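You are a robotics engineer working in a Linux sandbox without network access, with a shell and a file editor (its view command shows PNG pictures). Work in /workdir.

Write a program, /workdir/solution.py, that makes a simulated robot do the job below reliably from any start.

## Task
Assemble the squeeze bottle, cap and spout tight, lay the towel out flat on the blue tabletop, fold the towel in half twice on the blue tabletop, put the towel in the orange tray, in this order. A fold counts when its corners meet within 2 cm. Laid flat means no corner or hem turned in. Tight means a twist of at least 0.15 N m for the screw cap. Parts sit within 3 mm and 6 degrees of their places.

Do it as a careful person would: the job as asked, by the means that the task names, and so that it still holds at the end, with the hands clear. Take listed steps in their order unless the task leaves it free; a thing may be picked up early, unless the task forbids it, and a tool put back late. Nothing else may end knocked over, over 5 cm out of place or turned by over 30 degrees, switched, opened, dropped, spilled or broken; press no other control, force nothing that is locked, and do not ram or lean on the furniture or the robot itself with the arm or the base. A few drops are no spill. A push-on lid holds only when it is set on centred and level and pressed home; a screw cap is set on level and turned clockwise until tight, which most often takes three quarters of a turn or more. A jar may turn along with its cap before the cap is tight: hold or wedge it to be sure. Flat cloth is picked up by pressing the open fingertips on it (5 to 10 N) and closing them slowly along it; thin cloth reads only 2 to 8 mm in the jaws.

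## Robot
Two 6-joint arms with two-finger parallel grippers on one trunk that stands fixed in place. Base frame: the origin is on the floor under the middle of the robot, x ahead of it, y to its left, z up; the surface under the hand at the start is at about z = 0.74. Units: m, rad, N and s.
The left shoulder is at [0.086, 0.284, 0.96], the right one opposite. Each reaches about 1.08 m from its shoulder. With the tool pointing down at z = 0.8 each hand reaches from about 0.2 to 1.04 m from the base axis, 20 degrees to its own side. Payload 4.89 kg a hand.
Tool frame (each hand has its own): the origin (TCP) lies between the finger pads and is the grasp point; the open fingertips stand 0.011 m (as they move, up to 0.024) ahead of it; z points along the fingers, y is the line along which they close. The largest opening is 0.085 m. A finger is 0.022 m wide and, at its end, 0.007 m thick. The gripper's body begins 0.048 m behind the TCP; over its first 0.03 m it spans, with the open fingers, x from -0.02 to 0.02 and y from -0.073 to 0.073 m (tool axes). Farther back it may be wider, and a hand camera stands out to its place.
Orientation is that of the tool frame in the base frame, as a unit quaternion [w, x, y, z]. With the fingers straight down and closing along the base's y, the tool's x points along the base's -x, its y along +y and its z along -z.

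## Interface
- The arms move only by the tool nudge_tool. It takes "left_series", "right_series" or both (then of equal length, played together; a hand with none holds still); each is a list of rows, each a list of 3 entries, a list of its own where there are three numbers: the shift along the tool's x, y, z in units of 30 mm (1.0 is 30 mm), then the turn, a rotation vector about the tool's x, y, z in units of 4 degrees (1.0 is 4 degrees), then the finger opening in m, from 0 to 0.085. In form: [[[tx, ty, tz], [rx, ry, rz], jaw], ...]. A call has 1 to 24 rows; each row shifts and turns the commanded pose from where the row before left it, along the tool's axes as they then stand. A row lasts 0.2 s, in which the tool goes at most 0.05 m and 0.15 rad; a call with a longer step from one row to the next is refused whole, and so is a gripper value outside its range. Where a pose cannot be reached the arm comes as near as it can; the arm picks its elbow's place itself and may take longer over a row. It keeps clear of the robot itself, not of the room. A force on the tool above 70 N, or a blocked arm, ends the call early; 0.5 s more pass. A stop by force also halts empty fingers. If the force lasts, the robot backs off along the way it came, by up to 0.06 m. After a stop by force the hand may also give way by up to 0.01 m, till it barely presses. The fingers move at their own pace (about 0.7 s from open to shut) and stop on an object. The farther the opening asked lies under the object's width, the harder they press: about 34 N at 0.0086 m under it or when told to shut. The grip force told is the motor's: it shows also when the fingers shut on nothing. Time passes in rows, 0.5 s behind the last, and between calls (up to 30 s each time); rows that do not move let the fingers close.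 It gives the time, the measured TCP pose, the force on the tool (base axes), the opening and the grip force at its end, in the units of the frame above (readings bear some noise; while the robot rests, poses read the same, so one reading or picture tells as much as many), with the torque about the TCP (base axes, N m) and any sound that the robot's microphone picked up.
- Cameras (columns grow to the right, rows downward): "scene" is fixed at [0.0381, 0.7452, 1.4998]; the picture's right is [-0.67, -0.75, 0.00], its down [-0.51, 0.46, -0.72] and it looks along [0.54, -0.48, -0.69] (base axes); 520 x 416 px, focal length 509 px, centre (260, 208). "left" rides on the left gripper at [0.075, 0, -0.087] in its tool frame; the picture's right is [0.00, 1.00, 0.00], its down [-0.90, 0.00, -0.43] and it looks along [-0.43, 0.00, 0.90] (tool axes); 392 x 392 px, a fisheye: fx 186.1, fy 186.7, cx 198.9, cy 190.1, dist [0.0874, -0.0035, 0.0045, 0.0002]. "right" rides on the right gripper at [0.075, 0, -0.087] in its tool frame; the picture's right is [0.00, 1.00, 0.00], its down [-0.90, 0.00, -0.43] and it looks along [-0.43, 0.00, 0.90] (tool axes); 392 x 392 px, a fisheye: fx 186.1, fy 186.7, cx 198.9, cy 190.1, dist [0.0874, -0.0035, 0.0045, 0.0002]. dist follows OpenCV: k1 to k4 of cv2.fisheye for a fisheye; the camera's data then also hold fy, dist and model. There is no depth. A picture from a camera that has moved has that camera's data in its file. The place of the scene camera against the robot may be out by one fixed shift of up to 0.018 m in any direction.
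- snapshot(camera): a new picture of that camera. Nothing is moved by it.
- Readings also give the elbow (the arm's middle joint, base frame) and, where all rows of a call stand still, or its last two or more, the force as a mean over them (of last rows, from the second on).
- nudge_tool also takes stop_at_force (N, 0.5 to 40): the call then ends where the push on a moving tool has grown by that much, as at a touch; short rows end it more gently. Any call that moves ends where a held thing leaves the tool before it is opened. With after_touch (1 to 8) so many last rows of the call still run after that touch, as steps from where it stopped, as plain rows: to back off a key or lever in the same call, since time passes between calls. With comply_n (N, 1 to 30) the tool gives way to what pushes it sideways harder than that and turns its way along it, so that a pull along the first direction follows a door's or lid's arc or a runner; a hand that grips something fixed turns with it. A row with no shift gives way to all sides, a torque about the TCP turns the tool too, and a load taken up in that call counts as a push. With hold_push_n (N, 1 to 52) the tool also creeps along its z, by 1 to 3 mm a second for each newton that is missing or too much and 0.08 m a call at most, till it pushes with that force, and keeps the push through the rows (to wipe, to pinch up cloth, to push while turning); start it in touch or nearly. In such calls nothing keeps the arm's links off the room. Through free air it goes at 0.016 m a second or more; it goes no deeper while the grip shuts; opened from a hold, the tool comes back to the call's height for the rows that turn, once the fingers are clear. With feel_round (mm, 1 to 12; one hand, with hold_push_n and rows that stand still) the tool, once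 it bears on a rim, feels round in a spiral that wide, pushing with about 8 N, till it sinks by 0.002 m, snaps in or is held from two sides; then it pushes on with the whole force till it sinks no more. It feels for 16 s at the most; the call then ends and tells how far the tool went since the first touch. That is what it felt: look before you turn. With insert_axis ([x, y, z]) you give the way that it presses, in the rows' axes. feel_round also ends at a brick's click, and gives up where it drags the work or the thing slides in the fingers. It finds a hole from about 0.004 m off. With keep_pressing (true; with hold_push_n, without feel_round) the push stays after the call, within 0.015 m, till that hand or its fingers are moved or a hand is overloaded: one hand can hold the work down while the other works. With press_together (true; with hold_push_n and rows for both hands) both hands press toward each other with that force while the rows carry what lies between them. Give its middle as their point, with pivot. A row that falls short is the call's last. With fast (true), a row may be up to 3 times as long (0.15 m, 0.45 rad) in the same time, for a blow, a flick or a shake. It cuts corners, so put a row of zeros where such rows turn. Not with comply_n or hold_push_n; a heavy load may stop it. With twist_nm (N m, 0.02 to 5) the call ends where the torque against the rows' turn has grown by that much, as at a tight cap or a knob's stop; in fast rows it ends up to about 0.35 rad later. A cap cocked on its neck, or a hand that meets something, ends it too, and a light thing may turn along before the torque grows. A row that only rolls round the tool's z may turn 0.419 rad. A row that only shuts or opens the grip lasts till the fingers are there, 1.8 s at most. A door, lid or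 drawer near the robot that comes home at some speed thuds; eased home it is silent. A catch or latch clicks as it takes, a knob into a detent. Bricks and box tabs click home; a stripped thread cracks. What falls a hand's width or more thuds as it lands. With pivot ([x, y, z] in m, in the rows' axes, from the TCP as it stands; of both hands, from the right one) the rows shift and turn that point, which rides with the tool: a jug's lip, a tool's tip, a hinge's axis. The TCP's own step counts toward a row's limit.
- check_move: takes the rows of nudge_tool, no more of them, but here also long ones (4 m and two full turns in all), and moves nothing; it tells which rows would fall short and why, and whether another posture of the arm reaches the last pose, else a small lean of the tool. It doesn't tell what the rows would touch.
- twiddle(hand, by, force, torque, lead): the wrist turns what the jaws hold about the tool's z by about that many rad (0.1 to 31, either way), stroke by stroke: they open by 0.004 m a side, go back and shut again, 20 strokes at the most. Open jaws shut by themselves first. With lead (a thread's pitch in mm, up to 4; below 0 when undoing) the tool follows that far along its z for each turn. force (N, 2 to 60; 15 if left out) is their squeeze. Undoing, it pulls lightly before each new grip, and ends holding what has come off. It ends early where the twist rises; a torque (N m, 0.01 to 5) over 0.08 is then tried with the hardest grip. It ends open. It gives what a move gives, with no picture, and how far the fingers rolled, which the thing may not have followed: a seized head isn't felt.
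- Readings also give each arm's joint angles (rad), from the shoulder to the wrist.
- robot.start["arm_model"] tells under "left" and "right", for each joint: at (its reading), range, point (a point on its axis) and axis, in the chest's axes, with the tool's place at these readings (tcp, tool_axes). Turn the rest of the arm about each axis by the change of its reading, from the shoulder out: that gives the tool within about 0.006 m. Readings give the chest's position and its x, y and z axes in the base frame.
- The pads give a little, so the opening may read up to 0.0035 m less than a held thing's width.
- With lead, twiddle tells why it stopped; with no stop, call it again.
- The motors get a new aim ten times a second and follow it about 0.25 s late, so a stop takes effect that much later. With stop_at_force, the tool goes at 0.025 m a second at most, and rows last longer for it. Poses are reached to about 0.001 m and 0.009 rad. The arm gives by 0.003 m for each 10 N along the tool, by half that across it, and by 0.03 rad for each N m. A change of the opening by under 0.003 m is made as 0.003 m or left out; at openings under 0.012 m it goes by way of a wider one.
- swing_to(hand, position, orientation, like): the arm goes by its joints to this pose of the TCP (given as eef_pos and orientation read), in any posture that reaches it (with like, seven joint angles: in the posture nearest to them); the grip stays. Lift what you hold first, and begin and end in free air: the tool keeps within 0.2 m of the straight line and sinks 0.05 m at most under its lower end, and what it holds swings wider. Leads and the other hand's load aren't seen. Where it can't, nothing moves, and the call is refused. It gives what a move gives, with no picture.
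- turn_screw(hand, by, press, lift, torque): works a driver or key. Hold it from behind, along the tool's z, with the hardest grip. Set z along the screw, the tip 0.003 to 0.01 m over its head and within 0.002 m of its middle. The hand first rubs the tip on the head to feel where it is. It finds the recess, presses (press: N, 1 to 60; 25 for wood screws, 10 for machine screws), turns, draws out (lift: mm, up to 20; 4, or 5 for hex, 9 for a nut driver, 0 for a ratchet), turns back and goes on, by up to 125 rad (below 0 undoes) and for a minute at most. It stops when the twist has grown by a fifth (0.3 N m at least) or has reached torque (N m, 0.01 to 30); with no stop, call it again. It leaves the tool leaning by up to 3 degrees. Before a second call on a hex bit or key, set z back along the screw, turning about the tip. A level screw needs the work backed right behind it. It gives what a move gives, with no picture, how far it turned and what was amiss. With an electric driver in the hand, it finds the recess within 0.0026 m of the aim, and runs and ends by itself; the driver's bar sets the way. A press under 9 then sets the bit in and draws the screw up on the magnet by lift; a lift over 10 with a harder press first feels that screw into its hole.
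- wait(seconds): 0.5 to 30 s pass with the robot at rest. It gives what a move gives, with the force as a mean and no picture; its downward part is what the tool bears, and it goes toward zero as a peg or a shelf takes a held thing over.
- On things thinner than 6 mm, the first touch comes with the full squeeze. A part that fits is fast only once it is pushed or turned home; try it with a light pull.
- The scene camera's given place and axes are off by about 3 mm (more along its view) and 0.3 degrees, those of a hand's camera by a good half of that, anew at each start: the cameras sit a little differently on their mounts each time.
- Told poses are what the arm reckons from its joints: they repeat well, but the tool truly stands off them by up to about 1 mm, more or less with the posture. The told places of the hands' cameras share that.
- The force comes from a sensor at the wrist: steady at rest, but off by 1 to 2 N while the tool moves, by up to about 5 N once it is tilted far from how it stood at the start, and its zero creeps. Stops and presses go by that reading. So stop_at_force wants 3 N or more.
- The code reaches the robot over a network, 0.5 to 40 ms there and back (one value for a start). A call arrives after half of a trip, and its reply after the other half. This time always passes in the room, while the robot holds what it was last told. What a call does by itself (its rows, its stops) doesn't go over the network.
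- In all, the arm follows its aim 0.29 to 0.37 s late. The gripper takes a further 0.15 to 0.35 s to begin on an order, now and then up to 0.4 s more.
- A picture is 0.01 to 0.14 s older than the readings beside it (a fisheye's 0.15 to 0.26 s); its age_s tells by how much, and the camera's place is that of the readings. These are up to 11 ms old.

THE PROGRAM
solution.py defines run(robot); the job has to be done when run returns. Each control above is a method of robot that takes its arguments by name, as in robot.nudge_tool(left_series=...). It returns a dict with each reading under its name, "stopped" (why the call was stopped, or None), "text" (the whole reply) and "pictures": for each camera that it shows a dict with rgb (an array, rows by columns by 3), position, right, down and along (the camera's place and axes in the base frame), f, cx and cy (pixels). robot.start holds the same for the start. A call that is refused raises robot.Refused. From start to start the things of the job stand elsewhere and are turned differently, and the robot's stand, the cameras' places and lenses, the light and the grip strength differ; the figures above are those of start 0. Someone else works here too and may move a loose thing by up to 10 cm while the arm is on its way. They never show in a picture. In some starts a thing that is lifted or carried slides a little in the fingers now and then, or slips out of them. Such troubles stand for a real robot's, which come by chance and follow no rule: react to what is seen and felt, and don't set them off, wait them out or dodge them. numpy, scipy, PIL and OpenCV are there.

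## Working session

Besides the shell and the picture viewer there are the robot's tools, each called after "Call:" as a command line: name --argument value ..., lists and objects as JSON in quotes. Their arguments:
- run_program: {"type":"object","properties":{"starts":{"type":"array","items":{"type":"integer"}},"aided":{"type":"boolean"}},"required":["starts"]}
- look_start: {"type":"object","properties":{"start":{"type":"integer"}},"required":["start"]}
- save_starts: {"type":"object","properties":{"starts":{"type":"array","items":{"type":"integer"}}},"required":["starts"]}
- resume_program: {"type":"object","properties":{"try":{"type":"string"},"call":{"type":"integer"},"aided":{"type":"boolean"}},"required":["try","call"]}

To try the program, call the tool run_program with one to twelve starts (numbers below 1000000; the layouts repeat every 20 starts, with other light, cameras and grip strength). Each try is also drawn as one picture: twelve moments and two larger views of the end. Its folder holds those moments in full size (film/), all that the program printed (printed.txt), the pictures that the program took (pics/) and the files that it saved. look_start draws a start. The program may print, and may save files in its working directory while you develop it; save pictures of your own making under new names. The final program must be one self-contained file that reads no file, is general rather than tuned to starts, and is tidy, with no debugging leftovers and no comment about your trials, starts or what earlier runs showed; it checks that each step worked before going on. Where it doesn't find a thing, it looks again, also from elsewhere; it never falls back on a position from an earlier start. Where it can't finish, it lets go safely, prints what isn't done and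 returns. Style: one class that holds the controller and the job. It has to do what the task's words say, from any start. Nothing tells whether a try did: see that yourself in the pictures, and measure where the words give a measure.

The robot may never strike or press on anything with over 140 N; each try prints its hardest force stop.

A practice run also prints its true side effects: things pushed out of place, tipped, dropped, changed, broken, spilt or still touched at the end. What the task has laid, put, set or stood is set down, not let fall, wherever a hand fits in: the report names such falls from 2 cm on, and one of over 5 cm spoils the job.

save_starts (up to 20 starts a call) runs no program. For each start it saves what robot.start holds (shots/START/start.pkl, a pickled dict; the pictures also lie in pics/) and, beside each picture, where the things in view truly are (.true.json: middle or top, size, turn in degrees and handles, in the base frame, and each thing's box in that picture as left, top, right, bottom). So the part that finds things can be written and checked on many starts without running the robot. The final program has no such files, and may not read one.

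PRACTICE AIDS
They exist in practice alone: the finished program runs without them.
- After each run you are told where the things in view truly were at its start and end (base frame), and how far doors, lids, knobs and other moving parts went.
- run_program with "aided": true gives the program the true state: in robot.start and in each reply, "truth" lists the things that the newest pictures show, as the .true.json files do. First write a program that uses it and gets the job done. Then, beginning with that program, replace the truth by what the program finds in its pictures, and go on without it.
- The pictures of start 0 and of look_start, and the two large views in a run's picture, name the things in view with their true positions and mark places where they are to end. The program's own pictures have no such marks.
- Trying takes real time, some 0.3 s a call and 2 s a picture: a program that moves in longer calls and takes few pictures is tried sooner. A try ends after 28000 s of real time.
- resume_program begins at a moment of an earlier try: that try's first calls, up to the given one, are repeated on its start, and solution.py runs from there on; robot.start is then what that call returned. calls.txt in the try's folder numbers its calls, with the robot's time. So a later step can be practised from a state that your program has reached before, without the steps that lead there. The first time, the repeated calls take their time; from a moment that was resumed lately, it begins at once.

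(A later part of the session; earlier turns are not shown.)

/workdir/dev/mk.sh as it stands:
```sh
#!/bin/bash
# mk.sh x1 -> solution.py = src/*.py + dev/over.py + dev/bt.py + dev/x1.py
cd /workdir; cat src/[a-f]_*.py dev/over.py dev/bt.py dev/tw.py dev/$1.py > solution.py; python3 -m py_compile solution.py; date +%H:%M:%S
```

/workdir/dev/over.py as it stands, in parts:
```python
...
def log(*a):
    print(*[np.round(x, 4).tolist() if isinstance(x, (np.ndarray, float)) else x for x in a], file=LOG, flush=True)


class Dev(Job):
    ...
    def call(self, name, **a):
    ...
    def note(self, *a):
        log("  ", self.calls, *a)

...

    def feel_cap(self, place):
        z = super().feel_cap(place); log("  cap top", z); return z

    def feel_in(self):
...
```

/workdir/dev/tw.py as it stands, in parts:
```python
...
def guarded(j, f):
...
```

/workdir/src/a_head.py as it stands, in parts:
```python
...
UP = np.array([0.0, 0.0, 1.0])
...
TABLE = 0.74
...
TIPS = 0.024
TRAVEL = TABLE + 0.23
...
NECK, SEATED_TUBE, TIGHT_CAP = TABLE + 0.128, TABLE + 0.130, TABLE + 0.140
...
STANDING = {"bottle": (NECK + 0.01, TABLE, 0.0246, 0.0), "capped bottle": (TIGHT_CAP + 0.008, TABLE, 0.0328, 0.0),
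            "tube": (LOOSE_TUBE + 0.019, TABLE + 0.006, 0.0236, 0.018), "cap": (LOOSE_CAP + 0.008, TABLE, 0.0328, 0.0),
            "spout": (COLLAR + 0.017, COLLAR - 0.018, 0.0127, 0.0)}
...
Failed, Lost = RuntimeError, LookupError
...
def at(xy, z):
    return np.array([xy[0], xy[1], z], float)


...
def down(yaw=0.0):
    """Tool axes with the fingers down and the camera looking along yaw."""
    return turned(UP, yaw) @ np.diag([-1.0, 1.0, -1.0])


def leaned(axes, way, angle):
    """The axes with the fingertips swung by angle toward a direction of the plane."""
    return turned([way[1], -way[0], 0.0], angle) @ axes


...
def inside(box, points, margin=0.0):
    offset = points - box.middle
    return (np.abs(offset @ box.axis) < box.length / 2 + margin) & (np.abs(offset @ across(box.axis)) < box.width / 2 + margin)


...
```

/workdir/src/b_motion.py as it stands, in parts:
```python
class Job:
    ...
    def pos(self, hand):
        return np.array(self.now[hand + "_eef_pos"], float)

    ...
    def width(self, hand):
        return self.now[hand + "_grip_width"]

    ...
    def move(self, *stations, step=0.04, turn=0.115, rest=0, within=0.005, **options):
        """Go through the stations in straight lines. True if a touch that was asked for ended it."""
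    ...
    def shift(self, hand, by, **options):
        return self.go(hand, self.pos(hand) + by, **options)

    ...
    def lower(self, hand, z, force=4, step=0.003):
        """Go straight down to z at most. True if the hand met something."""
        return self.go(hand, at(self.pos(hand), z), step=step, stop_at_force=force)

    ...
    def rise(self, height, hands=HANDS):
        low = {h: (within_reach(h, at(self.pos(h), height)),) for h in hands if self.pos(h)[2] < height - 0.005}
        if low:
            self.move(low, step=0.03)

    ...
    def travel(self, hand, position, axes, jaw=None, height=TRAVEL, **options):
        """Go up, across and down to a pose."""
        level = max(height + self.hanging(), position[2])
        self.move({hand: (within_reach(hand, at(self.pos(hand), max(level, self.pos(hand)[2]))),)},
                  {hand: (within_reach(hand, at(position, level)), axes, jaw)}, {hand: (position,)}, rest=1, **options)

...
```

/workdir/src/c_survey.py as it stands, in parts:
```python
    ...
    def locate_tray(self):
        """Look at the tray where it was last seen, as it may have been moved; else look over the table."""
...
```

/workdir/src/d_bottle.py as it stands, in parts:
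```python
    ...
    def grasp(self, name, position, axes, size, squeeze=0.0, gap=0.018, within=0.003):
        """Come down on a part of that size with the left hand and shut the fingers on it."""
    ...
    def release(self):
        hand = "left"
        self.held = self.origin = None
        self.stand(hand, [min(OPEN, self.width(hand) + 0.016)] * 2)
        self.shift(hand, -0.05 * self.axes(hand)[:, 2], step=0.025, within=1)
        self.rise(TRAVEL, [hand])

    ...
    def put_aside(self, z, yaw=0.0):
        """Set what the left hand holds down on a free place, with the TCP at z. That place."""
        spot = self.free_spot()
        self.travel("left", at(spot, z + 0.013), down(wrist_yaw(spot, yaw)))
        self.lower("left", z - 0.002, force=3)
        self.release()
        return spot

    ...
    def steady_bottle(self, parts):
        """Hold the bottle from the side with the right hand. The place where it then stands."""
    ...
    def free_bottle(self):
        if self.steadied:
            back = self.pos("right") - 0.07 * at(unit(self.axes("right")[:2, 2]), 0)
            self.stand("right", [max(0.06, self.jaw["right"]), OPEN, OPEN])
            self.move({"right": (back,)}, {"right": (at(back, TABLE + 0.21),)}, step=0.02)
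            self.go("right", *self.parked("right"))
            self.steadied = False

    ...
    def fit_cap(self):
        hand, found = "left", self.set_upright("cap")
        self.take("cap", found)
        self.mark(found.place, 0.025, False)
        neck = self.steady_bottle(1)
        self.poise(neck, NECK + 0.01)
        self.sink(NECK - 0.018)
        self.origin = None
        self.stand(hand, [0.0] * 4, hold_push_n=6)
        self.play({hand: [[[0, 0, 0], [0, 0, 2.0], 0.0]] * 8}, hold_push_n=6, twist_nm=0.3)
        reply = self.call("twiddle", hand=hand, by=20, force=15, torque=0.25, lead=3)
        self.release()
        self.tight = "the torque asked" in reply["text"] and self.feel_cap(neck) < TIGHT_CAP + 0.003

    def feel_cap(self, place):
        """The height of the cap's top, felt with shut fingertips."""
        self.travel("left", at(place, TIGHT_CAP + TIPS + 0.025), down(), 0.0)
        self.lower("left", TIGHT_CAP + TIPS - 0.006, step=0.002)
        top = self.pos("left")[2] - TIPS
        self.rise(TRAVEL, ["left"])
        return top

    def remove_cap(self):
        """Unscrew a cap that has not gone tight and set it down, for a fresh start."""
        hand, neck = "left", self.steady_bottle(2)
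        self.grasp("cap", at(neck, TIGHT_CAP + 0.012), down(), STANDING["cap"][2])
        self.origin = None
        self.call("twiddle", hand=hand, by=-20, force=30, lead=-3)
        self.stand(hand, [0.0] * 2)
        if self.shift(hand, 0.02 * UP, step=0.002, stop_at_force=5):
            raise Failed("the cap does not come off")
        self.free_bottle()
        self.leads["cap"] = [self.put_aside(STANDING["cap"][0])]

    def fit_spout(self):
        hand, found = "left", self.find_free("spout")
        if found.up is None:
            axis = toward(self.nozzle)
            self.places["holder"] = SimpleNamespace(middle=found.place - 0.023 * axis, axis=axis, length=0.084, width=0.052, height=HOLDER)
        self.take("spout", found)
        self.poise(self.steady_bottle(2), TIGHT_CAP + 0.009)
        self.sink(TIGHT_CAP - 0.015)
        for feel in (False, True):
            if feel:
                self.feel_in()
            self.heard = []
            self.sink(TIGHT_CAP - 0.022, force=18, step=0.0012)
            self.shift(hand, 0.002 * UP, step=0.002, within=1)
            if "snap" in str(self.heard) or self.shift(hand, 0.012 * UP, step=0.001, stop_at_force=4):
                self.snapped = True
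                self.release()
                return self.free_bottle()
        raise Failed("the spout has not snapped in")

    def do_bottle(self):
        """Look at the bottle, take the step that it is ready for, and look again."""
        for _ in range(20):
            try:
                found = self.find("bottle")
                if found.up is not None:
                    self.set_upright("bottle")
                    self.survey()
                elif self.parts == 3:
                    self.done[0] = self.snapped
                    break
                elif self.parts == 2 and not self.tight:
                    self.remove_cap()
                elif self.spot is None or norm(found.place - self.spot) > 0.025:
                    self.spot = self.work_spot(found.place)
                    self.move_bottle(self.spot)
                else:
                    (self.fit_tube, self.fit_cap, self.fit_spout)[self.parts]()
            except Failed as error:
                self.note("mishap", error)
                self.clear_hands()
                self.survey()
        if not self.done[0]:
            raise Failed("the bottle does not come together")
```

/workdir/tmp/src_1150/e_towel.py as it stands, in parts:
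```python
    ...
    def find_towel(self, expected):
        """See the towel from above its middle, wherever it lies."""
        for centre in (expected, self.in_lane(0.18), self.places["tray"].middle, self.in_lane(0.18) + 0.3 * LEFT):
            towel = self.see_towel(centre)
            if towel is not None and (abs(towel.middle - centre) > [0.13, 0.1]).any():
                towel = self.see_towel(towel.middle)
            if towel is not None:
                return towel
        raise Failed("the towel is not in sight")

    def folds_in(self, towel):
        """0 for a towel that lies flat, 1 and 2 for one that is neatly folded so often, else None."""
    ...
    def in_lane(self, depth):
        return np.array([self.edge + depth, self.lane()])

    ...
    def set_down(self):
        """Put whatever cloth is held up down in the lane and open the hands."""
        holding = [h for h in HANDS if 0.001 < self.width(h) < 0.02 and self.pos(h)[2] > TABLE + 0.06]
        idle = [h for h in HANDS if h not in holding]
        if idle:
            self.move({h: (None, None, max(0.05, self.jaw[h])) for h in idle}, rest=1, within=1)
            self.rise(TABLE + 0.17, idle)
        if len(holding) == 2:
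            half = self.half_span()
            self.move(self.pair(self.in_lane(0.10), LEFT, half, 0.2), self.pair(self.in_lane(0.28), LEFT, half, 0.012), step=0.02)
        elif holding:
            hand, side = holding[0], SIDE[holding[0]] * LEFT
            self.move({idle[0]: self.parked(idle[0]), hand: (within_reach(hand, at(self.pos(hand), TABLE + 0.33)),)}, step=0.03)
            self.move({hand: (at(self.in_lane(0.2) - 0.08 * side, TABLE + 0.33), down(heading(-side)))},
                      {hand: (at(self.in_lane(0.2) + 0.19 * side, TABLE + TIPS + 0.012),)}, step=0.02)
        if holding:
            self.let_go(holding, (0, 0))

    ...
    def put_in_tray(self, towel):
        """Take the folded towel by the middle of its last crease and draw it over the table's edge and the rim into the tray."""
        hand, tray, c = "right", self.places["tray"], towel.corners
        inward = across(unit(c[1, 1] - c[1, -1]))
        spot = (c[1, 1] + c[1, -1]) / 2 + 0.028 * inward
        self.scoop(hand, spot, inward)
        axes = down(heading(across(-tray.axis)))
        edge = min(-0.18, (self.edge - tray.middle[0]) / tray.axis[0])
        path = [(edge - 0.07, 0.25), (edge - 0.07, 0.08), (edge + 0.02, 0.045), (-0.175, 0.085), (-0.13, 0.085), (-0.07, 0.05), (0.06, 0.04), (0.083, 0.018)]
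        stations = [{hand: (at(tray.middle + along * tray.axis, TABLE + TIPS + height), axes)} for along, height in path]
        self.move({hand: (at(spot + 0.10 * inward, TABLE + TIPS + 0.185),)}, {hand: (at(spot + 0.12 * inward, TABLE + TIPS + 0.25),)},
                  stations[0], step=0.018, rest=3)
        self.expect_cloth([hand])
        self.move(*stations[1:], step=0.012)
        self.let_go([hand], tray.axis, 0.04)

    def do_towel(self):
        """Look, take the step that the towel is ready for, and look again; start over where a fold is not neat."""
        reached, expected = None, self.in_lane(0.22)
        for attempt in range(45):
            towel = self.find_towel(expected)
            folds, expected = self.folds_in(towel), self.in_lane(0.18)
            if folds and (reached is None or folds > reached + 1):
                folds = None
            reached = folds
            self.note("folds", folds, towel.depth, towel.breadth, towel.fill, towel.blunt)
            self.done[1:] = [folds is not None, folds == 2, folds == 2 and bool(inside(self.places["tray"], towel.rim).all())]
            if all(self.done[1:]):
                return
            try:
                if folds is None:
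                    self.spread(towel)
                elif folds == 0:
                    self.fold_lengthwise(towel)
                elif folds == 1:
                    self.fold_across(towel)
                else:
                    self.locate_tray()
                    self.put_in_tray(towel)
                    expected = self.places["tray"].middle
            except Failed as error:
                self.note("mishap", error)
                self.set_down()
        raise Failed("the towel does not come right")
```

Call:
run_program --starts '[0,3,6,9,12,17]' --aided true

```text
start 0: the program ran to its end; ended at 416 s after 221 calls; force stops 0; side effects: none; picture: runs/048_start0/film.png
truly, at the start (base frame, m): squeeze bottle middle [0.739, 0.541, 0.804], turned -37.0 degrees; dip tube middle [0.734, 0.434, 0.806], turned -59.0 degrees; screw cap middle [0.469, 0.439, 0.752], turned -122.0 degrees; spout middle [0.759, 0.385, 0.806], turned -59.0 degrees; towel middle [0.65, 0.091, 0.76], its own corners [[0.599, 0.023, 0.741], [0.655, -0.021, 0.743], [0.639, 0.209, 0.741], [0.576, 0.231, 0.741]], 28% lying open; blue tabletop top [0.72, 0.05, 0.74], turned 90.0 degrees; tray top [0.61, -0.315, 0.744], turned -90.0 degrees; dip tube holder middle [0.747, 0.413, 0.765], turned -59.0 degrees
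truly, at the end (base frame, m): squeeze bottle middle [0.592, 0.44, 0.804], turned -46.0 degrees; screw cap middle [0.592, 0.44, 0.867], turned -156.0 degrees; spout middle [0.6, 0.441, 0.896], turned 11.0 degrees; towel middle [0.651, 0.091, 0.76], its own corners [[0.599, 0.023, 0.741], [0.655, -0.021, 0.743], [0.639, 0.209, 0.741], [0.576, 0.231, 0.741]], 28% lying open; blue tabletop top [0.72, 0.05, 0.74], turned 90.0 degrees; tray top [0.61, -0.315, 0.744], turned -90.0 degrees; dip tube holder middle [0.747, 0.413, 0.765], turned -59.0 degrees; lens tissues carton middle [0.84, 0.64, 0.757], turned -93.0 degrees; squeeze bottle leaflet middle [0.947, 0.279, 0.873], turned -86.0 degrees; orange tray middle [0.61, -0.315, 0.757], turned -90.0 degrees

start 3: the program ran to its end; ended at 523 s after 203 calls; force stops 0; side effects: none; picture: runs/048_start3/film.png
truly, at the start (base frame, m): squeeze bottle middle [0.677, 0.298, 0.804], turned -96.0 degrees; dip tube middle [0.717, 0.455, 0.806], turned -117.0 degrees; screw cap middle [0.815, 0.508, 0.752], turned 92.0 degrees; spout middle [0.688, 0.408, 0.806], turned -117.0 degrees; towel middle [0.629, 0.038, 0.758], its own corners [[0.582, -0.04, 0.741], [0.655, -0.084, 0.741], [0.624, 0.163, 0.741], [0.553, 0.177, 0.741]], 27% lying open; blue tabletop top [0.72, 0.05, 0.74], turned 90.0 degrees; tray top [0.61, -0.315, 0.744], turned -90.0 degrees; dip tube holder middle [0.706, 0.433, 0.765], turned -117.0 degrees; orange tray middle [0.61, -0.315, 0.757], turned -90.0 degrees
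truly, at the end (base frame, m): squeeze bottle middle [0.521, 0.44, 0.804], turned -91.0 degrees; screw cap middle [0.521, 0.44, 0.867], turned 34.0 degrees; spout middle [0.688, 0.408, 0.806], turned -117.0 degrees; towel middle [0.629, 0.038, 0.758], its own corners [[0.582, -0.04, 0.741], [0.655, -0.084, 0.741], [0.624, 0.163, 0.741], [0.553, 0.177, 0.741]], 27% lying open; blue tabletop top [0.72, 0.05, 0.74], turned 90.0 degrees; tray top [0.61, -0.315, 0.744], turned -90.0 degrees; dip tube holder middle [0.706, 0.433, 0.765], turned -117.0 degrees; lens tissues carton middle [0.84, 0.64, 0.757], turned -93.0 degrees; squeeze bottle leaflet middle [0.895, 0.217, 0.873], turned -91.0 degrees

start 6: the program ran to its end; ended at 542 s after 185 calls; force stops 0; side effects: wu bottle is still touched; picture: runs/048_start6/film.png
truly, at the start (base frame, m): squeeze bottle middle [0.474, 0.227, 0.804], turned 119.0 degrees; dip tube middle [0.753, 0.202, 0.806], turned -101.0 degrees; screw cap middle [0.584, 0.212, 0.752], turned -165.0 degrees; spout middle [0.738, 0.15, 0.806], turned -101.0 degrees; towel middle [0.701, -0.038, 0.757], its own corners [[0.656, -0.115, 0.741], [0.723, -0.16, 0.741], [0.671, 0.067, 0.741], [0.623, 0.131, 0.741]], 30% lying open; blue tabletop top [0.72, -0.1, 0.74], turned 90.0 degrees; tray top [0.61, -0.465, 0.744], turned -90.0 degrees; dip tube holder middle [0.748, 0.179, 0.765], turned -101.0 degrees
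truly, at the end (base frame, m): squeeze bottle middle [0.52, 0.322, 0.807], turned 110.0 degrees; screw cap middle [0.52, 0.321, 0.87], turned 118.0 degrees; towel middle [0.701, -0.038, 0.757], its own corners [[0.656, -0.115, 0.741], [0.723, -0.16, 0.741], [0.671, 0.067, 0.741], [0.623, 0.131, 0.741]], 30% lying open; blue tabletop top [0.72, -0.1, 0.74], turned 90.0 degrees; dip tube holder middle [0.748, 0.179, 0.765], turned -101.0 degrees; lens tissues carton middle [0.84, 0.49, 0.757], turned -93.0 degrees; squeeze bottle leaflet middle [0.921, 0.172, 0.873], turned -88.0 degrees

start 9: the program ran to its end; ended at 413 s after 212 calls; force stops 0; side effects: none; picture: runs/048_start9/film.png
truly, at the start (base frame, m): squeeze bottle middle [0.759, 0.513, 0.804], turned 81.0 degrees; dip tube middle [0.654, 0.391, 0.806], turned -110.0 degrees; screw cap middle [0.613, 0.284, 0.752], turned 175.0 degrees; spout middle [0.632, 0.342, 0.806], turned -110.0 degrees; towel middle [0.557, 0.077, 0.758], its own corners [[0.477, 0.046, 0.741], [0.526, -0.022, 0.741], [0.611, 0.195, 0.741], [0.507, 0.22, 0.741]], 28% lying open; blue tabletop top [0.67, 0.05, 0.74], turned 90.0 degrees; tray top [0.56, -0.315, 0.744], turned -90.0 degrees; dip tube holder middle [0.646, 0.369, 0.765], turned -110.0 degrees
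truly, at the end (base frame, m): squeeze bottle middle [0.472, 0.442, 0.804], turned 7.0 degrees; screw cap middle [0.472, 0.442, 0.867], turned 168.0 degrees; spout middle [0.48, 0.441, 0.896], turned -2.0 degrees; towel middle [0.557, 0.077, 0.758], its own corners [[0.477, 0.046, 0.741], [0.526, -0.022, 0.741], [0.611, 0.195, 0.741], [0.507, 0.22, 0.741]], 28% lying open; blue tabletop top [0.67, 0.05, 0.74], turned 90.0 degrees; tray top [0.56, -0.315, 0.744], turned -90.0 degrees; dip tube holder middle [0.645, 0.369, 0.765], turned -111.0 degrees; orange tray middle [0.56, -0.315, 0.757], turned -90.0 degrees; lens tissues carton middle [0.79, 0.64, 0.757], turned -93.0 degrees

start 12: the program ran to its end; ended at 395 s after 198 calls; force stops 0; side effects: none; picture: runs/048_start12/film.png
truly, at the start (base frame, m): squeeze bottle middle [0.69, 0.318, 0.804], turned -126.0 degrees; dip tube middle [0.871, 0.258, 0.806], turned -72.0 degrees; screw cap middle [0.824, 0.367, 0.752], turned -108.0 degrees; spout middle [0.884, 0.205, 0.806], turned -72.0 degrees; towel middle [0.685, 0.089, 0.757], its own corners [[0.644, 0.021, 0.741], [0.694, -0.031, 0.743], [0.704, 0.226, 0.741], [0.571, 0.205, 0.741]], 30% lying open; blue tabletop top [0.82, 0.0, 0.74], turned 90.0 degrees; tray top [0.71, -0.365, 0.744], turned -90.0 degrees; orange tray middle [0.71, -0.365, 0.757], turned -90.0 degrees
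truly, at the end (base frame, m): squeeze bottle middle [0.618, 0.392, 0.804], turned -125.0 degrees; screw cap middle [0.618, 0.392, 0.867], turned -114.0 degrees; spout middle [0.61, 0.395, 0.896], turned 161.0 degrees; towel middle [0.685, 0.089, 0.757], its own corners [[0.644, 0.021, 0.741], [0.694, -0.031, 0.743], [0.704, 0.226, 0.741], [0.571, 0.205, 0.741]], 30% lying open; blue tabletop top [0.82, 0.0, 0.74], turned 90.0 degrees; tray top [0.71, -0.365, 0.744], turned -90.0 degrees; dip tube holder middle [0.881, 0.234, 0.765], turned -72.0 degrees; lens tissues carton middle [0.94, 0.59, 0.757], turned -93.0 degrees

start 17: the program ran to its end; ended at 492 s after 256 calls; force stops 0; side effects: none; picture: runs/048_start17/film.png
truly, at the start (base frame, m): squeeze bottle middle [0.404, 0.158, 0.804], turned -83.0 degrees; dip tube middle [0.75, 0.197, 0.806], turned -86.0 degrees; screw cap middle [0.536, 0.298, 0.752], turned -101.0 degrees; spout middle [0.749, 0.142, 0.806], turned -86.0 degrees; towel middle [0.577, -0.051, 0.756], its own corners [[0.504, -0.088, 0.741], [0.537, -0.158, 0.746], [0.626, 0.059, 0.741], [0.597, 0.099, 0.741]], 26% lying open; blue tabletop top [0.67, -0.1, 0.74], turned 90.0 degrees; tray top [0.56, -0.465, 0.744], turned -90.0 degrees; orange tray middle [0.56, -0.465, 0.757], turned -90.0 degrees; dip tube holder middle [0.751, 0.173, 0.765], turned -86.0 degrees; lens tissues carton middle [0.79, 0.49, 0.757], turned -93.0 degrees; washed small beaker middle [0.928, -0.27, 0.776], turned -99.0 degrees
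truly, at the end (base frame, m): squeeze bottle middle [0.45, 0.396, 0.804], turned -90.0 degrees; screw cap middle [0.45, 0.396, 0.867], turned -118.0 degrees; spout middle [0.443, 0.401, 0.896], turned 145.0 degrees; towel middle [0.577, -0.051, 0.756], its own corners [[0.504, -0.088, 0.741], [0.537, -0.158, 0.746], [0.626, 0.059, 0.741], [0.597, 0.099, 0.741]], 26% lying open; blue tabletop top [0.67, -0.1, 0.74], turned 90.0 degrees; tray top [0.56, -0.465, 0.744], turned -90.0 degrees; orange tray middle [0.56, -0.465, 0.757], turned -90.0 degrees; lens tissues carton middle [0.79, 0.49, 0.757], turned -93.0 degrees; dip tube holder middle [0.752, 0.175, 0.765], turned -86.0 degrees
```

```bash
cd /workdir; for s in 0 3 6 9 12 17; do echo == $s; grep -v -e survey -e 'locate' -e inhand runs/048_start$s/log.txt | cut -c1-150 | sed -n '/DROP\|cap top/,$p' | head -30; done
```

```text
== 0
DROP cap 86
   86 mishap dropped on purpose
      95 screw cap [0.592, 0.378, 0.752] tilt 0
      136 squeeze bottle [0.5, 0.597, 0.804] tilt 0
      136 dip tube [0.5, 0.597, 0.81] tilt 0
      153 screw cap [0.46, -0.042, 0.752] tilt 0
      165 squeeze bottle [0.592, 0.44, 0.804] tilt 0
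      165 dip tube [0.592, 0.44, 0.81] tilt 0
  cap top 0.8798
      197 screw cap [0.592, 0.44, 0.867] tilt 0
   211 heard: snap
END 415.6 [True, False, False, False] True [('squeeze bottle', [0.592, 0.44, 0.804], 0), ('dip tube', [0.592, 0.44, 0.81], 0), ('screw cap', [0.592, 0
== 3
== 6
  cap top 0.8796
      98 squeeze bottle [0.522, 0.318, 0.804] tilt 1
      98 screw cap [0.523, 0.319, 0.867] tilt 1
      100 dip tube [0.522, 0.318, 0.81] tilt 1
   111 mishap the cap does not come off
      120 squeeze bottle [0.521, 0.321, 0.804] tilt 0
      120 dip tube [0.521, 0.321, 0.81] tilt 0
      120 screw cap [0.521, 0.321, 0.867] tilt 0
   148 mishap the cap does not come off
EXC <run_path>.Stop: cap ['guarded:1631', 'f:1692', 'do_bottle:1117', 'remove_cap:1079', 'stand:619', 'play:581', 'call:1656']
== 9
DROP bottle 26
   26 mishap dropped on purpose
      34 squeeze bottle [0.614, 0.561, 0.768] tilt 90
 lying 56 bottle [0.6217, 0.5687] 55 base 0.0 score 0.8617 ([0.614, 0.561, 0.768], 90)
 lying 64 bottle [0.6212, 0.5688] 56 base 0.0 score 0.8623 ([0.614, 0.561, 0.768], 90)
  side -135
      87 squeeze bottle [0.451, 0.641, 0.804] tilt 0
      119 squeeze bottle [0.473, 0.441, 0.804] tilt 0
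 mount [-0.1319, 0.5173, 0.1383]
      152 dip tube [0.473, 0.441, 0.81] tilt 0
  cap top 0.879
      184 screw cap [0.472, 0.442, 0.866] tilt 0
   202 heard: snap
END 412.6 [True, False, False, False] True [('squeeze bottle', [0.472, 0.442, 0.804], 0), ('dip tube', [0.472, 0.442, 0.81], 0), ('screw cap', [0.472,
== 12
  cap top 0.8795
      102 screw cap [0.62, 0.391, 0.867] tilt 0
   116 heard: thud
DROP spout 117
   117 mishap dropped on purpose
      128 spout [0.823, 0.262, 0.745] tilt 90
 lying 148 spout [0.8158, 0.2632] 52 base 0.0 score 0.6352 ([0.823, 0.262, 0.745], 90)
      162 spout [0.596, 0.584, 0.745] tilt 90
      162 dip tube holder [0.881, 0.234, 0.765] tilt 0
 lying 168 spout [0.6007, 0.5746] 178 base 0.0 score 0.6617 ([0.596, 0.584, 0.745], 90)
      183 screw cap [0.618, 0.392, 0.867] tilt 0
  side -120
   188 heard: snap
END 395.4 [True, False, False, False] True [('squeeze bottle', [0.618, 0.392, 0.804], 0), ('dip tube', [0.618, 0.392, 0.81], 0), ('screw cap', [0.618,
== 17
  cap top 0.8794
      102 screw cap [0.452, 0.396, 0.867] tilt 0
   116 heard: thud
DROP spout 117
   117 mishap dropped on purpose
      128 spout [0.785, 0.245, 0.745] tilt 90
 lying 148 spout [0.7802, 0.2542] 6 base 0.0 score 0.6245 ([0.785, 0.245, 0.745], 90)
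   152 mishap the fingers met something on the way to the spout
 lying 176 spout [0.7812, 0.2537] 5 base 0.0 score 0.6204 ([0.785, 0.245, 0.745], 90)
   180 mishap the fingers met something on the way to the spout
 lying 206 spout [0.7812, 0.2537] 5 base 0.0 score 0.626 ([0.785, 0.245, 0.745], 90)
      224 spout [0.597, 0.302, 0.745] tilt 90
      224 dip tube holder [0.752, 0.175, 0.765] tilt 0
 lying 226 spout [0.596, 0.2942] 153 base 0.0 score 0.6309 ([0.597, 0.302, 0.745], 90)
      241 squeeze bottle [0.45, 0.396, 0.804] tilt 0
      241 dip tube [0.45, 0.396, 0.81] tilt 0
      241 screw cap [0.45, 0.396, 0.867] tilt 0
  side -135
   246 heard: snap
END 492.0 [True, False, False, False] True [('squeeze bottle', [0.45, 0.396, 0.804], 0), ('dip tube', [0.45, 0.396, 0.81], 0), ('screw cap', [0.45, 0.
```

```bash
cd /workdir; grep -v -e survey runs/048_start3/log.txt | cut -c1-170 | tail -22; grep -n twiddle runs/048_start3/trace.txt runs/048_start6/trace.txt | cut -c1-620; awk '$1>=106 && $1<=112' runs/048_start6/trace.txt | grep -v twiddle | cut -c1-200
```

```text
 locate 71 cap  err [-0.3, 1.0]
      78 screw cap [0.536, 0.443, 0.957] tilt 0 inhand [0.1, -0.6, 20.8]
 locate 78 bottle 1 err [0.9, 0.2]
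 locate 84 bottle 1 err [0.9, 0.1]
      96 screw cap [0.521, 0.442, 0.867] tilt 1
 locate 96 bottle 2 err [0.6, 0.3]
 locate 98 bottle 2 err [1.1, 0.2]
   107 mishap the cap does not come off
      116 squeeze bottle [0.521, 0.441, 0.804] tilt 0
      116 dip tube [0.521, 0.441, 0.81] tilt 0
 locate 126 bottle 2 err [-0.3, 0.6]
 locate 128 bottle 2 err [0.1, 0.3]
 locate 134 bottle 2 err [-0.2, 0.8]
   144 mishap the cap does not come off
 locate 163 bottle 2 err [-0.2, 0.4]
 locate 165 bottle 2 err [-0.4, 0.6]
 locate 171 bottle 2 err [0.6, 0.5]
   180 mishap the cap does not come off
      189 screw cap [0.521, 0.44, 0.867] tilt 0
 locate 199 bottle 2 err [-0.2, 0.5]
 locate 201 bottle 2 err [-0.0, 0.3]
EXC <run_path>.Stop: cap ['guarded:1631', 'f:1692', 'do_bottle:1117', 'remove_cap:1075', 'steady_bottle:993', 'move:597', 'play:581', 'call:1656']
runs/048_start3/trace.txt:69:91 twiddle t=202.4 {'hand': 'left', 'by': 20, 'force': 15, 'torque': 0.25, 'lead': 3} | l [0.5223, 0.4425, 0.89] F[0.5, -0.2, -0.2] T[0.02, 0.07, 0.01] w0.0485 ['fingers rolled: 13.352', 'strokes: 6']
runs/048_start3/trace.txt:81:105 twiddle t=232.6 {'hand': 'left', 'by': -20, 'force': 30, 'lead': -3} | l [0.5218, 0.4417, 0.8931] F[0.4, 0.4, -0.3] T[-0.06, 0.07, 0.0] w0.0492 ['fingers rolled: -0.332', 'strokes: 2', 'stopped: it turns too hard, or the strokes slip, at about 1.15 N m']
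runs/048_start3/trace.txt:109:142 twiddle t=358.0 {'hand': 'left', 'by': -20, 'force': 30, 'lead': -3} | l [0.5212, 0.4416, 0.8937] F[0.2, 0.0, -0.3] T[0.0, 0.05, 0.01] w0.0492 ['fingers rolled: -4.957', 'strokes: 7']
runs/048_start3/trace.txt:136:178 twiddle t=481.7 {'hand': 'left', 'by': -20, 'force': 30, 'lead': -3} | l [0.5214, 0.4418, 0.8949] F[-0.2, -0.6, 0.3] T[0.09, -0.01, 0.01] w0.0492 ['fingers rolled: -4.974', 'strokes: 7']
runs/048_start6/trace.txt:69:90 twiddle t=201.3 {'hand': 'left', 'by': 20, 'force': 15, 'torque': 0.25, 'lead': 3} | l [0.5234, 0.3194, 0.8913] F[-0.2, -0.3, -0.9] T[0.04, -0.02, 0.0] w0.0487 ['fingers rolled: 12.531', 'strokes: 6', 'stopped: the twist at the wrist rose to the torque asked for']
runs/048_start6/trace.txt:86:109 twiddle t=293.3 {'hand': 'left', 'by': -20, 'force': 30, 'lead': -3} | l [0.5221, 0.3191, 0.8943] F[-0.2, -0.1, 0.1] T[0.0, -0.01, -0.01] w0.0491 ['fingers rolled: -4.974', 'strokes: 7']
runs/048_start6/trace.txt:114:146 twiddle t=399.4 {'hand': 'left', 'by': -20, 'force': 30, 'lead': -3} | l [0.5194, 0.3213, 0.8939] F[0.6, -0.7, 0.1] T[0.09, 0.09, -0.01] w0.0487 ['fingers rolled: -2.827', 'strokes: 6', 'stopped: it turns too hard, or the strokes slip, at about 0.68 N m']
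runs/048_start6/trace.txt:143:184 twiddle t=542.4 {'hand': 'left', 'by': -20, 'force': 30, 'lead': -3} | l [0.5196, 0.3214, 0.8952] F[0.6, -0.6, 0.4] T[0.09, 0.1, 0.0] w0.0487 ['fingers rolled: -5.096', 'strokes: 9']
106 wait t=223.4 {'seconds': 0.5} | l [0.5224, 0.3189, 0.8927] F[0.2, -0.7, -0.2] T[0.09, 0.04, 0.01] w0.0508 | r [0.5195, 0.3138, 0.8046] F[0.9, 1.8, 1.1] T[-0.28, 0.22, -0.03] w0.0556 []
107 nudge_tool t=224.4 {} | l [0.5225, 0.319, 0.8915] F[-0.1, -0.5, -0.1] T[0.06, 0.01, 0.01] w0.0508 []
108 nudge_tool t=226.3 {} | l [0.5225, 0.319, 0.8916] F[-0.1, -0.5, 0.3] T[0.21, 0.02, -0.07] w0.0328 []
110 nudge_tool t=295.4 {} | l [0.5221, 0.3191, 0.8944] F[0.1, 0.0, -0.1] T[0.05, -0.07, -0.08] w0.0319 []
111 nudge_tool t=296.8 {'stop_at_force': 5} | l [0.5221, 0.319, 0.8972] F[-0.8, -0.6, 0.0] T[0.12, -0.09, -0.06] w0.0319 ["stopped in row 4 (left hand): the force on the tool changed by as much as was
112 nudge_tool t=298.3 {} | l [0.5222, 0.3189, 0.897] F[-0.3, -0.5, 0.3] T[0.06, -0.03, 0.0] w0.0481 []
```

```bash
cd /workdir; grep -l "left the tool" runs/0[2-4]*/trace.txt | tr '\n' ' '; echo; grep -h "left the tool" runs/0[2-3]*/trace.txt runs/04[0-4]*/trace.txt | cut -c1-260 | head; cat dev/y8.py; cat dev/tsum.sh
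```

```text
runs/037_start5/trace.txt runs/045_start3/trace.txt runs/046_start0/trace.txt runs/046_start3/trace.txt runs/047_start12/trace.txt 
7 nudge_tool t=21.6 {} | l [0.5792, 0.2065, 0.8776] F[0.4, 0.5, 0.2] T[-0.08, 0.07, 0.0] w0.0000 | r [0.5296, 0.0061, 0.8779] F[0.8, 0.1, -0.3] T[-0.03, 0.11, -0.01] w0.0027 ['stopped in row 5 (left hand): the held thing left the tool; the commanded pose is no


class Stop(Exception):
    pass


class T2(Tw):
    cap = 430
    def find_towel(self, expected):
        t = super().find_towel(expected)
        if self.now["time"] - self.robot.start["time"] > self.cap: raise Stop("cap")
        return t

    def fold_across(self, towel):
        super().fold_across(towel)
        self.cap = min(self.cap, self.now["time"] + 20)

    def lay(self, half, path, **k):
        if False:
            log("  reach", self.can_reach(*[self.pair(self.in_lane(d), LEFT, half, h, p) for d, a, h, p in path]))
        super().lay(half, path, **k)


def run(robot):
    j = T2(robot); j.setup()
    def f():
        j.do_towel()
        log("END", j.now["time"])
    guarded(j, f)
#!/bin/bash
for d in runs/$1_start*; do echo "== ${d##*start}"; grep -vE '^ *(locate|mount|survey)' $d/log.txt | sed -E 's/np.float64//g; s/\[0\.[67][0-9]*, 0\.[67][0-9]*, 0\.[67][0-9]*, 0\.[67][0-9]*\]//; s/^ +[0-9]* ?//; s/folds None.*/-/; s/0\.00([0-9]+)/.\1/g; s/pinched /p/; s/ None//; s/\[.guarded.*//; s/ \[\] */ /' | tr '\n' ';' | sed 's/;see /\n/g' | cut -c1-230; echo; done
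```

```bash
cd /workdir; python - <<'EOF'
p='src/d_bottle.py'; s=open(p).read()
s=s.replace('''        reply = self.call("twiddle", hand=hand, by=20, force=15, torque=0.25, lead=3)
        self.release()
        self.tight = "the torque asked" in reply["text"] and self.feel_cap(neck) < TIGHT_CAP + 0.003

    def feel_cap(self, place):
        """The height of the cap's top, felt with shut fingertips."""
        self.travel("left", at(place, TIGHT_CAP + TIPS + 0.025), down(), 0.0)
        self.lower("left", TIGHT_CAP + TIPS - 0.006, step=0.002)
        top = self.pos("left")[2] - TIPS
        self.rise(TRAVEL, ["left"])
        return top
''','''        self.screw_cap(neck)

    def screw_cap(self, neck):
        """Turn the held cap till the twist rises, and make sure that it has gone all the way down."""
        replies = (self.call("twiddle", hand="left", by=24, force=15, torque=0.25, lead=3)["text"] for _ in range(3))
        firm = any("torque asked" in text or "too hard" in text for text in replies)
        self.release()
        self.tight = firm and self.cap_is_down(neck)

    def cap_is_down(self, neck):
        """Whether the cap's top, felt with shut fingertips, is where a tight cap has it."""
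        self.travel("left", at(neck, TIGHT_CAP + TIPS + 0.025), down(), 0.0)
        self.lower("left", TIGHT_CAP + TIPS - 0.006, step=0.002)
        top = self.pos("left")[2] - TIPS
        self.rise(TRAVEL, ["left"])
        return abs(top - TIGHT_CAP) < 0.003
''')
old=s[s.index("    def remove_cap(self)"):s.index("    def fit_spout")]
new='''    def mend_cap(self):
        """Tighten a cap that is down on its thread; take any other off, for a fresh start."""
        hand, neck = "left", self.steady_bottle(2)
        seated = self.cap_is_down(neck)
        self.grasp("cap", at(neck, TIGHT_CAP + 0.011), down(), STANDING["cap"][2])
        self.origin = None
        if seated:
            return self.screw_cap(neck)
        if self.shift(hand, 0.02 * UP, step=0.002, stop_at_force=5):
            self.call("twiddle", hand=hand, by=-15, force=30, lead=-3)
            raise Failed("the cap is cocked")
        self.free_bottle()
        self.leads["cap"] = [self.put_aside(STANDING["cap"][0] - 0.005)]

'''
s=s.replace(old,new).replace("self.remove_cap()","self.mend_cap()")
open(p,'w').write(s)

p='dev/over.py'; s=open(p).read()
s=s.replace('''    def feel_cap(self, place):
        z = super().feel_cap(place); log("  cap top", z); return z
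''','''    def cap_is_down(self, place):
        z = super().cap_is_down(place); log("  cap down", z); return z
''')
open(p,'w').write(s)

p='src/e_towel.py'; s=open(p).read()
s=s.replace('raise Failed("the towel is not in sight")','raise Lost("the towel is not in sight")')
s=s.replace('''        path = [(edge - 0.07, 0.25), (edge - 0.07, 0.08), (edge + 0.02, 0.045), (-0.175, 0.085), (-0.13, 0.085), (-0.07, 0.05), (0.06, 0.04), (0.083, 0.018)]
        stations = [{hand: (at(tray.middle + along * tray.axis, TABLE + TIPS + height), axes)} for along, height in path]
''','''        path = [(edge - 0.07, 0.25, 0), (edge - 0.07, 0.08, 0.3), (edge + 0.02, 0.045, 0.2), (-0.175, 0.085, 0.1), (-0.13, 0.085, 0),
                (-0.07, 0.05, 0), (0.06, 0.04, 0), (0.083, 0.018, 0)]
        poses = [(at(tray.middle + along * tray.axis, TABLE + height), leaned(axes, -tray.axis, pitch)) for along, height, pitch in path]
        stations = [{hand: (tips - TIPS * r[:, 2], r)} for tips, r in poses]
''')
old=s[s.index("        reached, expected = None, self.in_lane(0.22)"):]
new='''        reached, expected = None, self.in_lane(0.22)
        for _ in range(45):
            try:
                self.set_down()
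                towel = self.find_towel(expected)
                folds, expected = self.folds_in(towel), self.in_lane(0.18)
                reached = None if folds and (reached is None or folds > reached + 1) else folds
                self.note("folds", reached, towel.depth, towel.breadth, towel.fill, towel.blunt)
                self.done[1:] = [reached is not None, reached == 2, reached == 2 and bool(inside(self.places["tray"], towel.rim).all())]
                if all(self.done[1:]):
                    return
                {None: self.spread, 0: self.fold_lengthwise, 1: self.fold_across, 2: self.put_in_tray}[reached](towel)
                if reached == 2:
                    expected = self.places["tray"].middle
            except Failed as error:
                self.note("mishap", error)
        raise Failed("the towel does not come right")
'''
s=s.replace(old,new)
s=s.replace('''        hand, tray, c = "right", self.places["tray"], towel.corners
''','''        self.locate_tray()
        hand, tray, c = "right", self.places["tray"], towel.corners
''')
s=s.replace('''        if idle:
            self.move({h: (None, None, max(0.05, self.jaw[h])) for h in idle}, rest=1, within=1)
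            self.rise(TABLE + 0.17, idle)
''','''        if any(self.width(h) < 0.025 for h in idle):
            self.move({h: (None, None, max(0.05, self.jaw[h])) for h in idle}, rest=1, within=1)
        self.rise(TABLE + 0.17, idle)
''')
open(p,'w').write(s)
EOF
cat > dev/f1.py <<'EOF'


class Stop(Exception):
    pass


class F1(Tw):
    cap = 800

    def find_towel(self, expected):
        t = super().find_towel(expected)
        if self.now["time"] - self.robot.start["time"] > self.cap: raise Stop("cap")
        return t

    def survey(self):
        if self.now["time"] - self.robot.start["time"] > self.cap: raise Stop("cap")
        super().survey()

    def do_bottle(self):
        super().do_bottle()
        log("BOTTLE", self.calls, self.now["time"], self.done, self.tight, [(self.truth[n]["centre"], self.truth[n]["tilt"]) for n in ("squeeze bottle", "dip tube", "screw cap", "spout") if n in self.truth])

    def fold_across(self, towel):
        super().fold_across(towel)
        self.cap = min(self.cap, self.now["time"] + 70) if self.cap == 800 else self.cap


def run(robot):
    j = F1(robot)
    def f():
        j.run()
        log("END", j.now["time"], j.done)
    guarded(j, f)
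EOF
cat > dev/fsum.sh <<'EOF'
#!/bin/bash
# one compact block a start: bottle mishaps, then one line a look at the towel
for d in runs/$1_start${2:-*}; do echo "== ${d##*start}"; sed '/^BOTTLE/,$d' $d/log.txt | grep -E 'mishap|lying|feel|False|EXC' | cut -c1-130; sed -n '/^BOTTLE/,$p' $d/log.txt | grep -vE '^ *(locate|mount|survey)|tilt' | sed -E 's/np.float64//g; s/\[0\.[67][0-9]*, 0\.[67][0-9]*, 0\.[67][0-9]*, 0\.[67][0-9]*\]//; s/^ +[0-9]* ?//; s/folds None.*/-/; s/0\.00([0-9]+)/.\1/g; s/pinched /p/; s/ None//; s/\[.guarded.*//; s/ \[\] */ /; s/^(BOTTLE [0-9]+ [0-9.]+).*/\1/; s/ \[\[.*\]\]$//; s/hang /h/; s/slack (-?0\.[0-9]{0,3})[0-9]*/s\1/; s/True/T/g; s/False/F/g' | tr '\n' ';' | sed 's/;see /\n/g' | cut -c1-200; echo; done
EOF
chmod +x dev/fsum.sh; sh dev/mk.sh f1
```

```text
12:17:38
```

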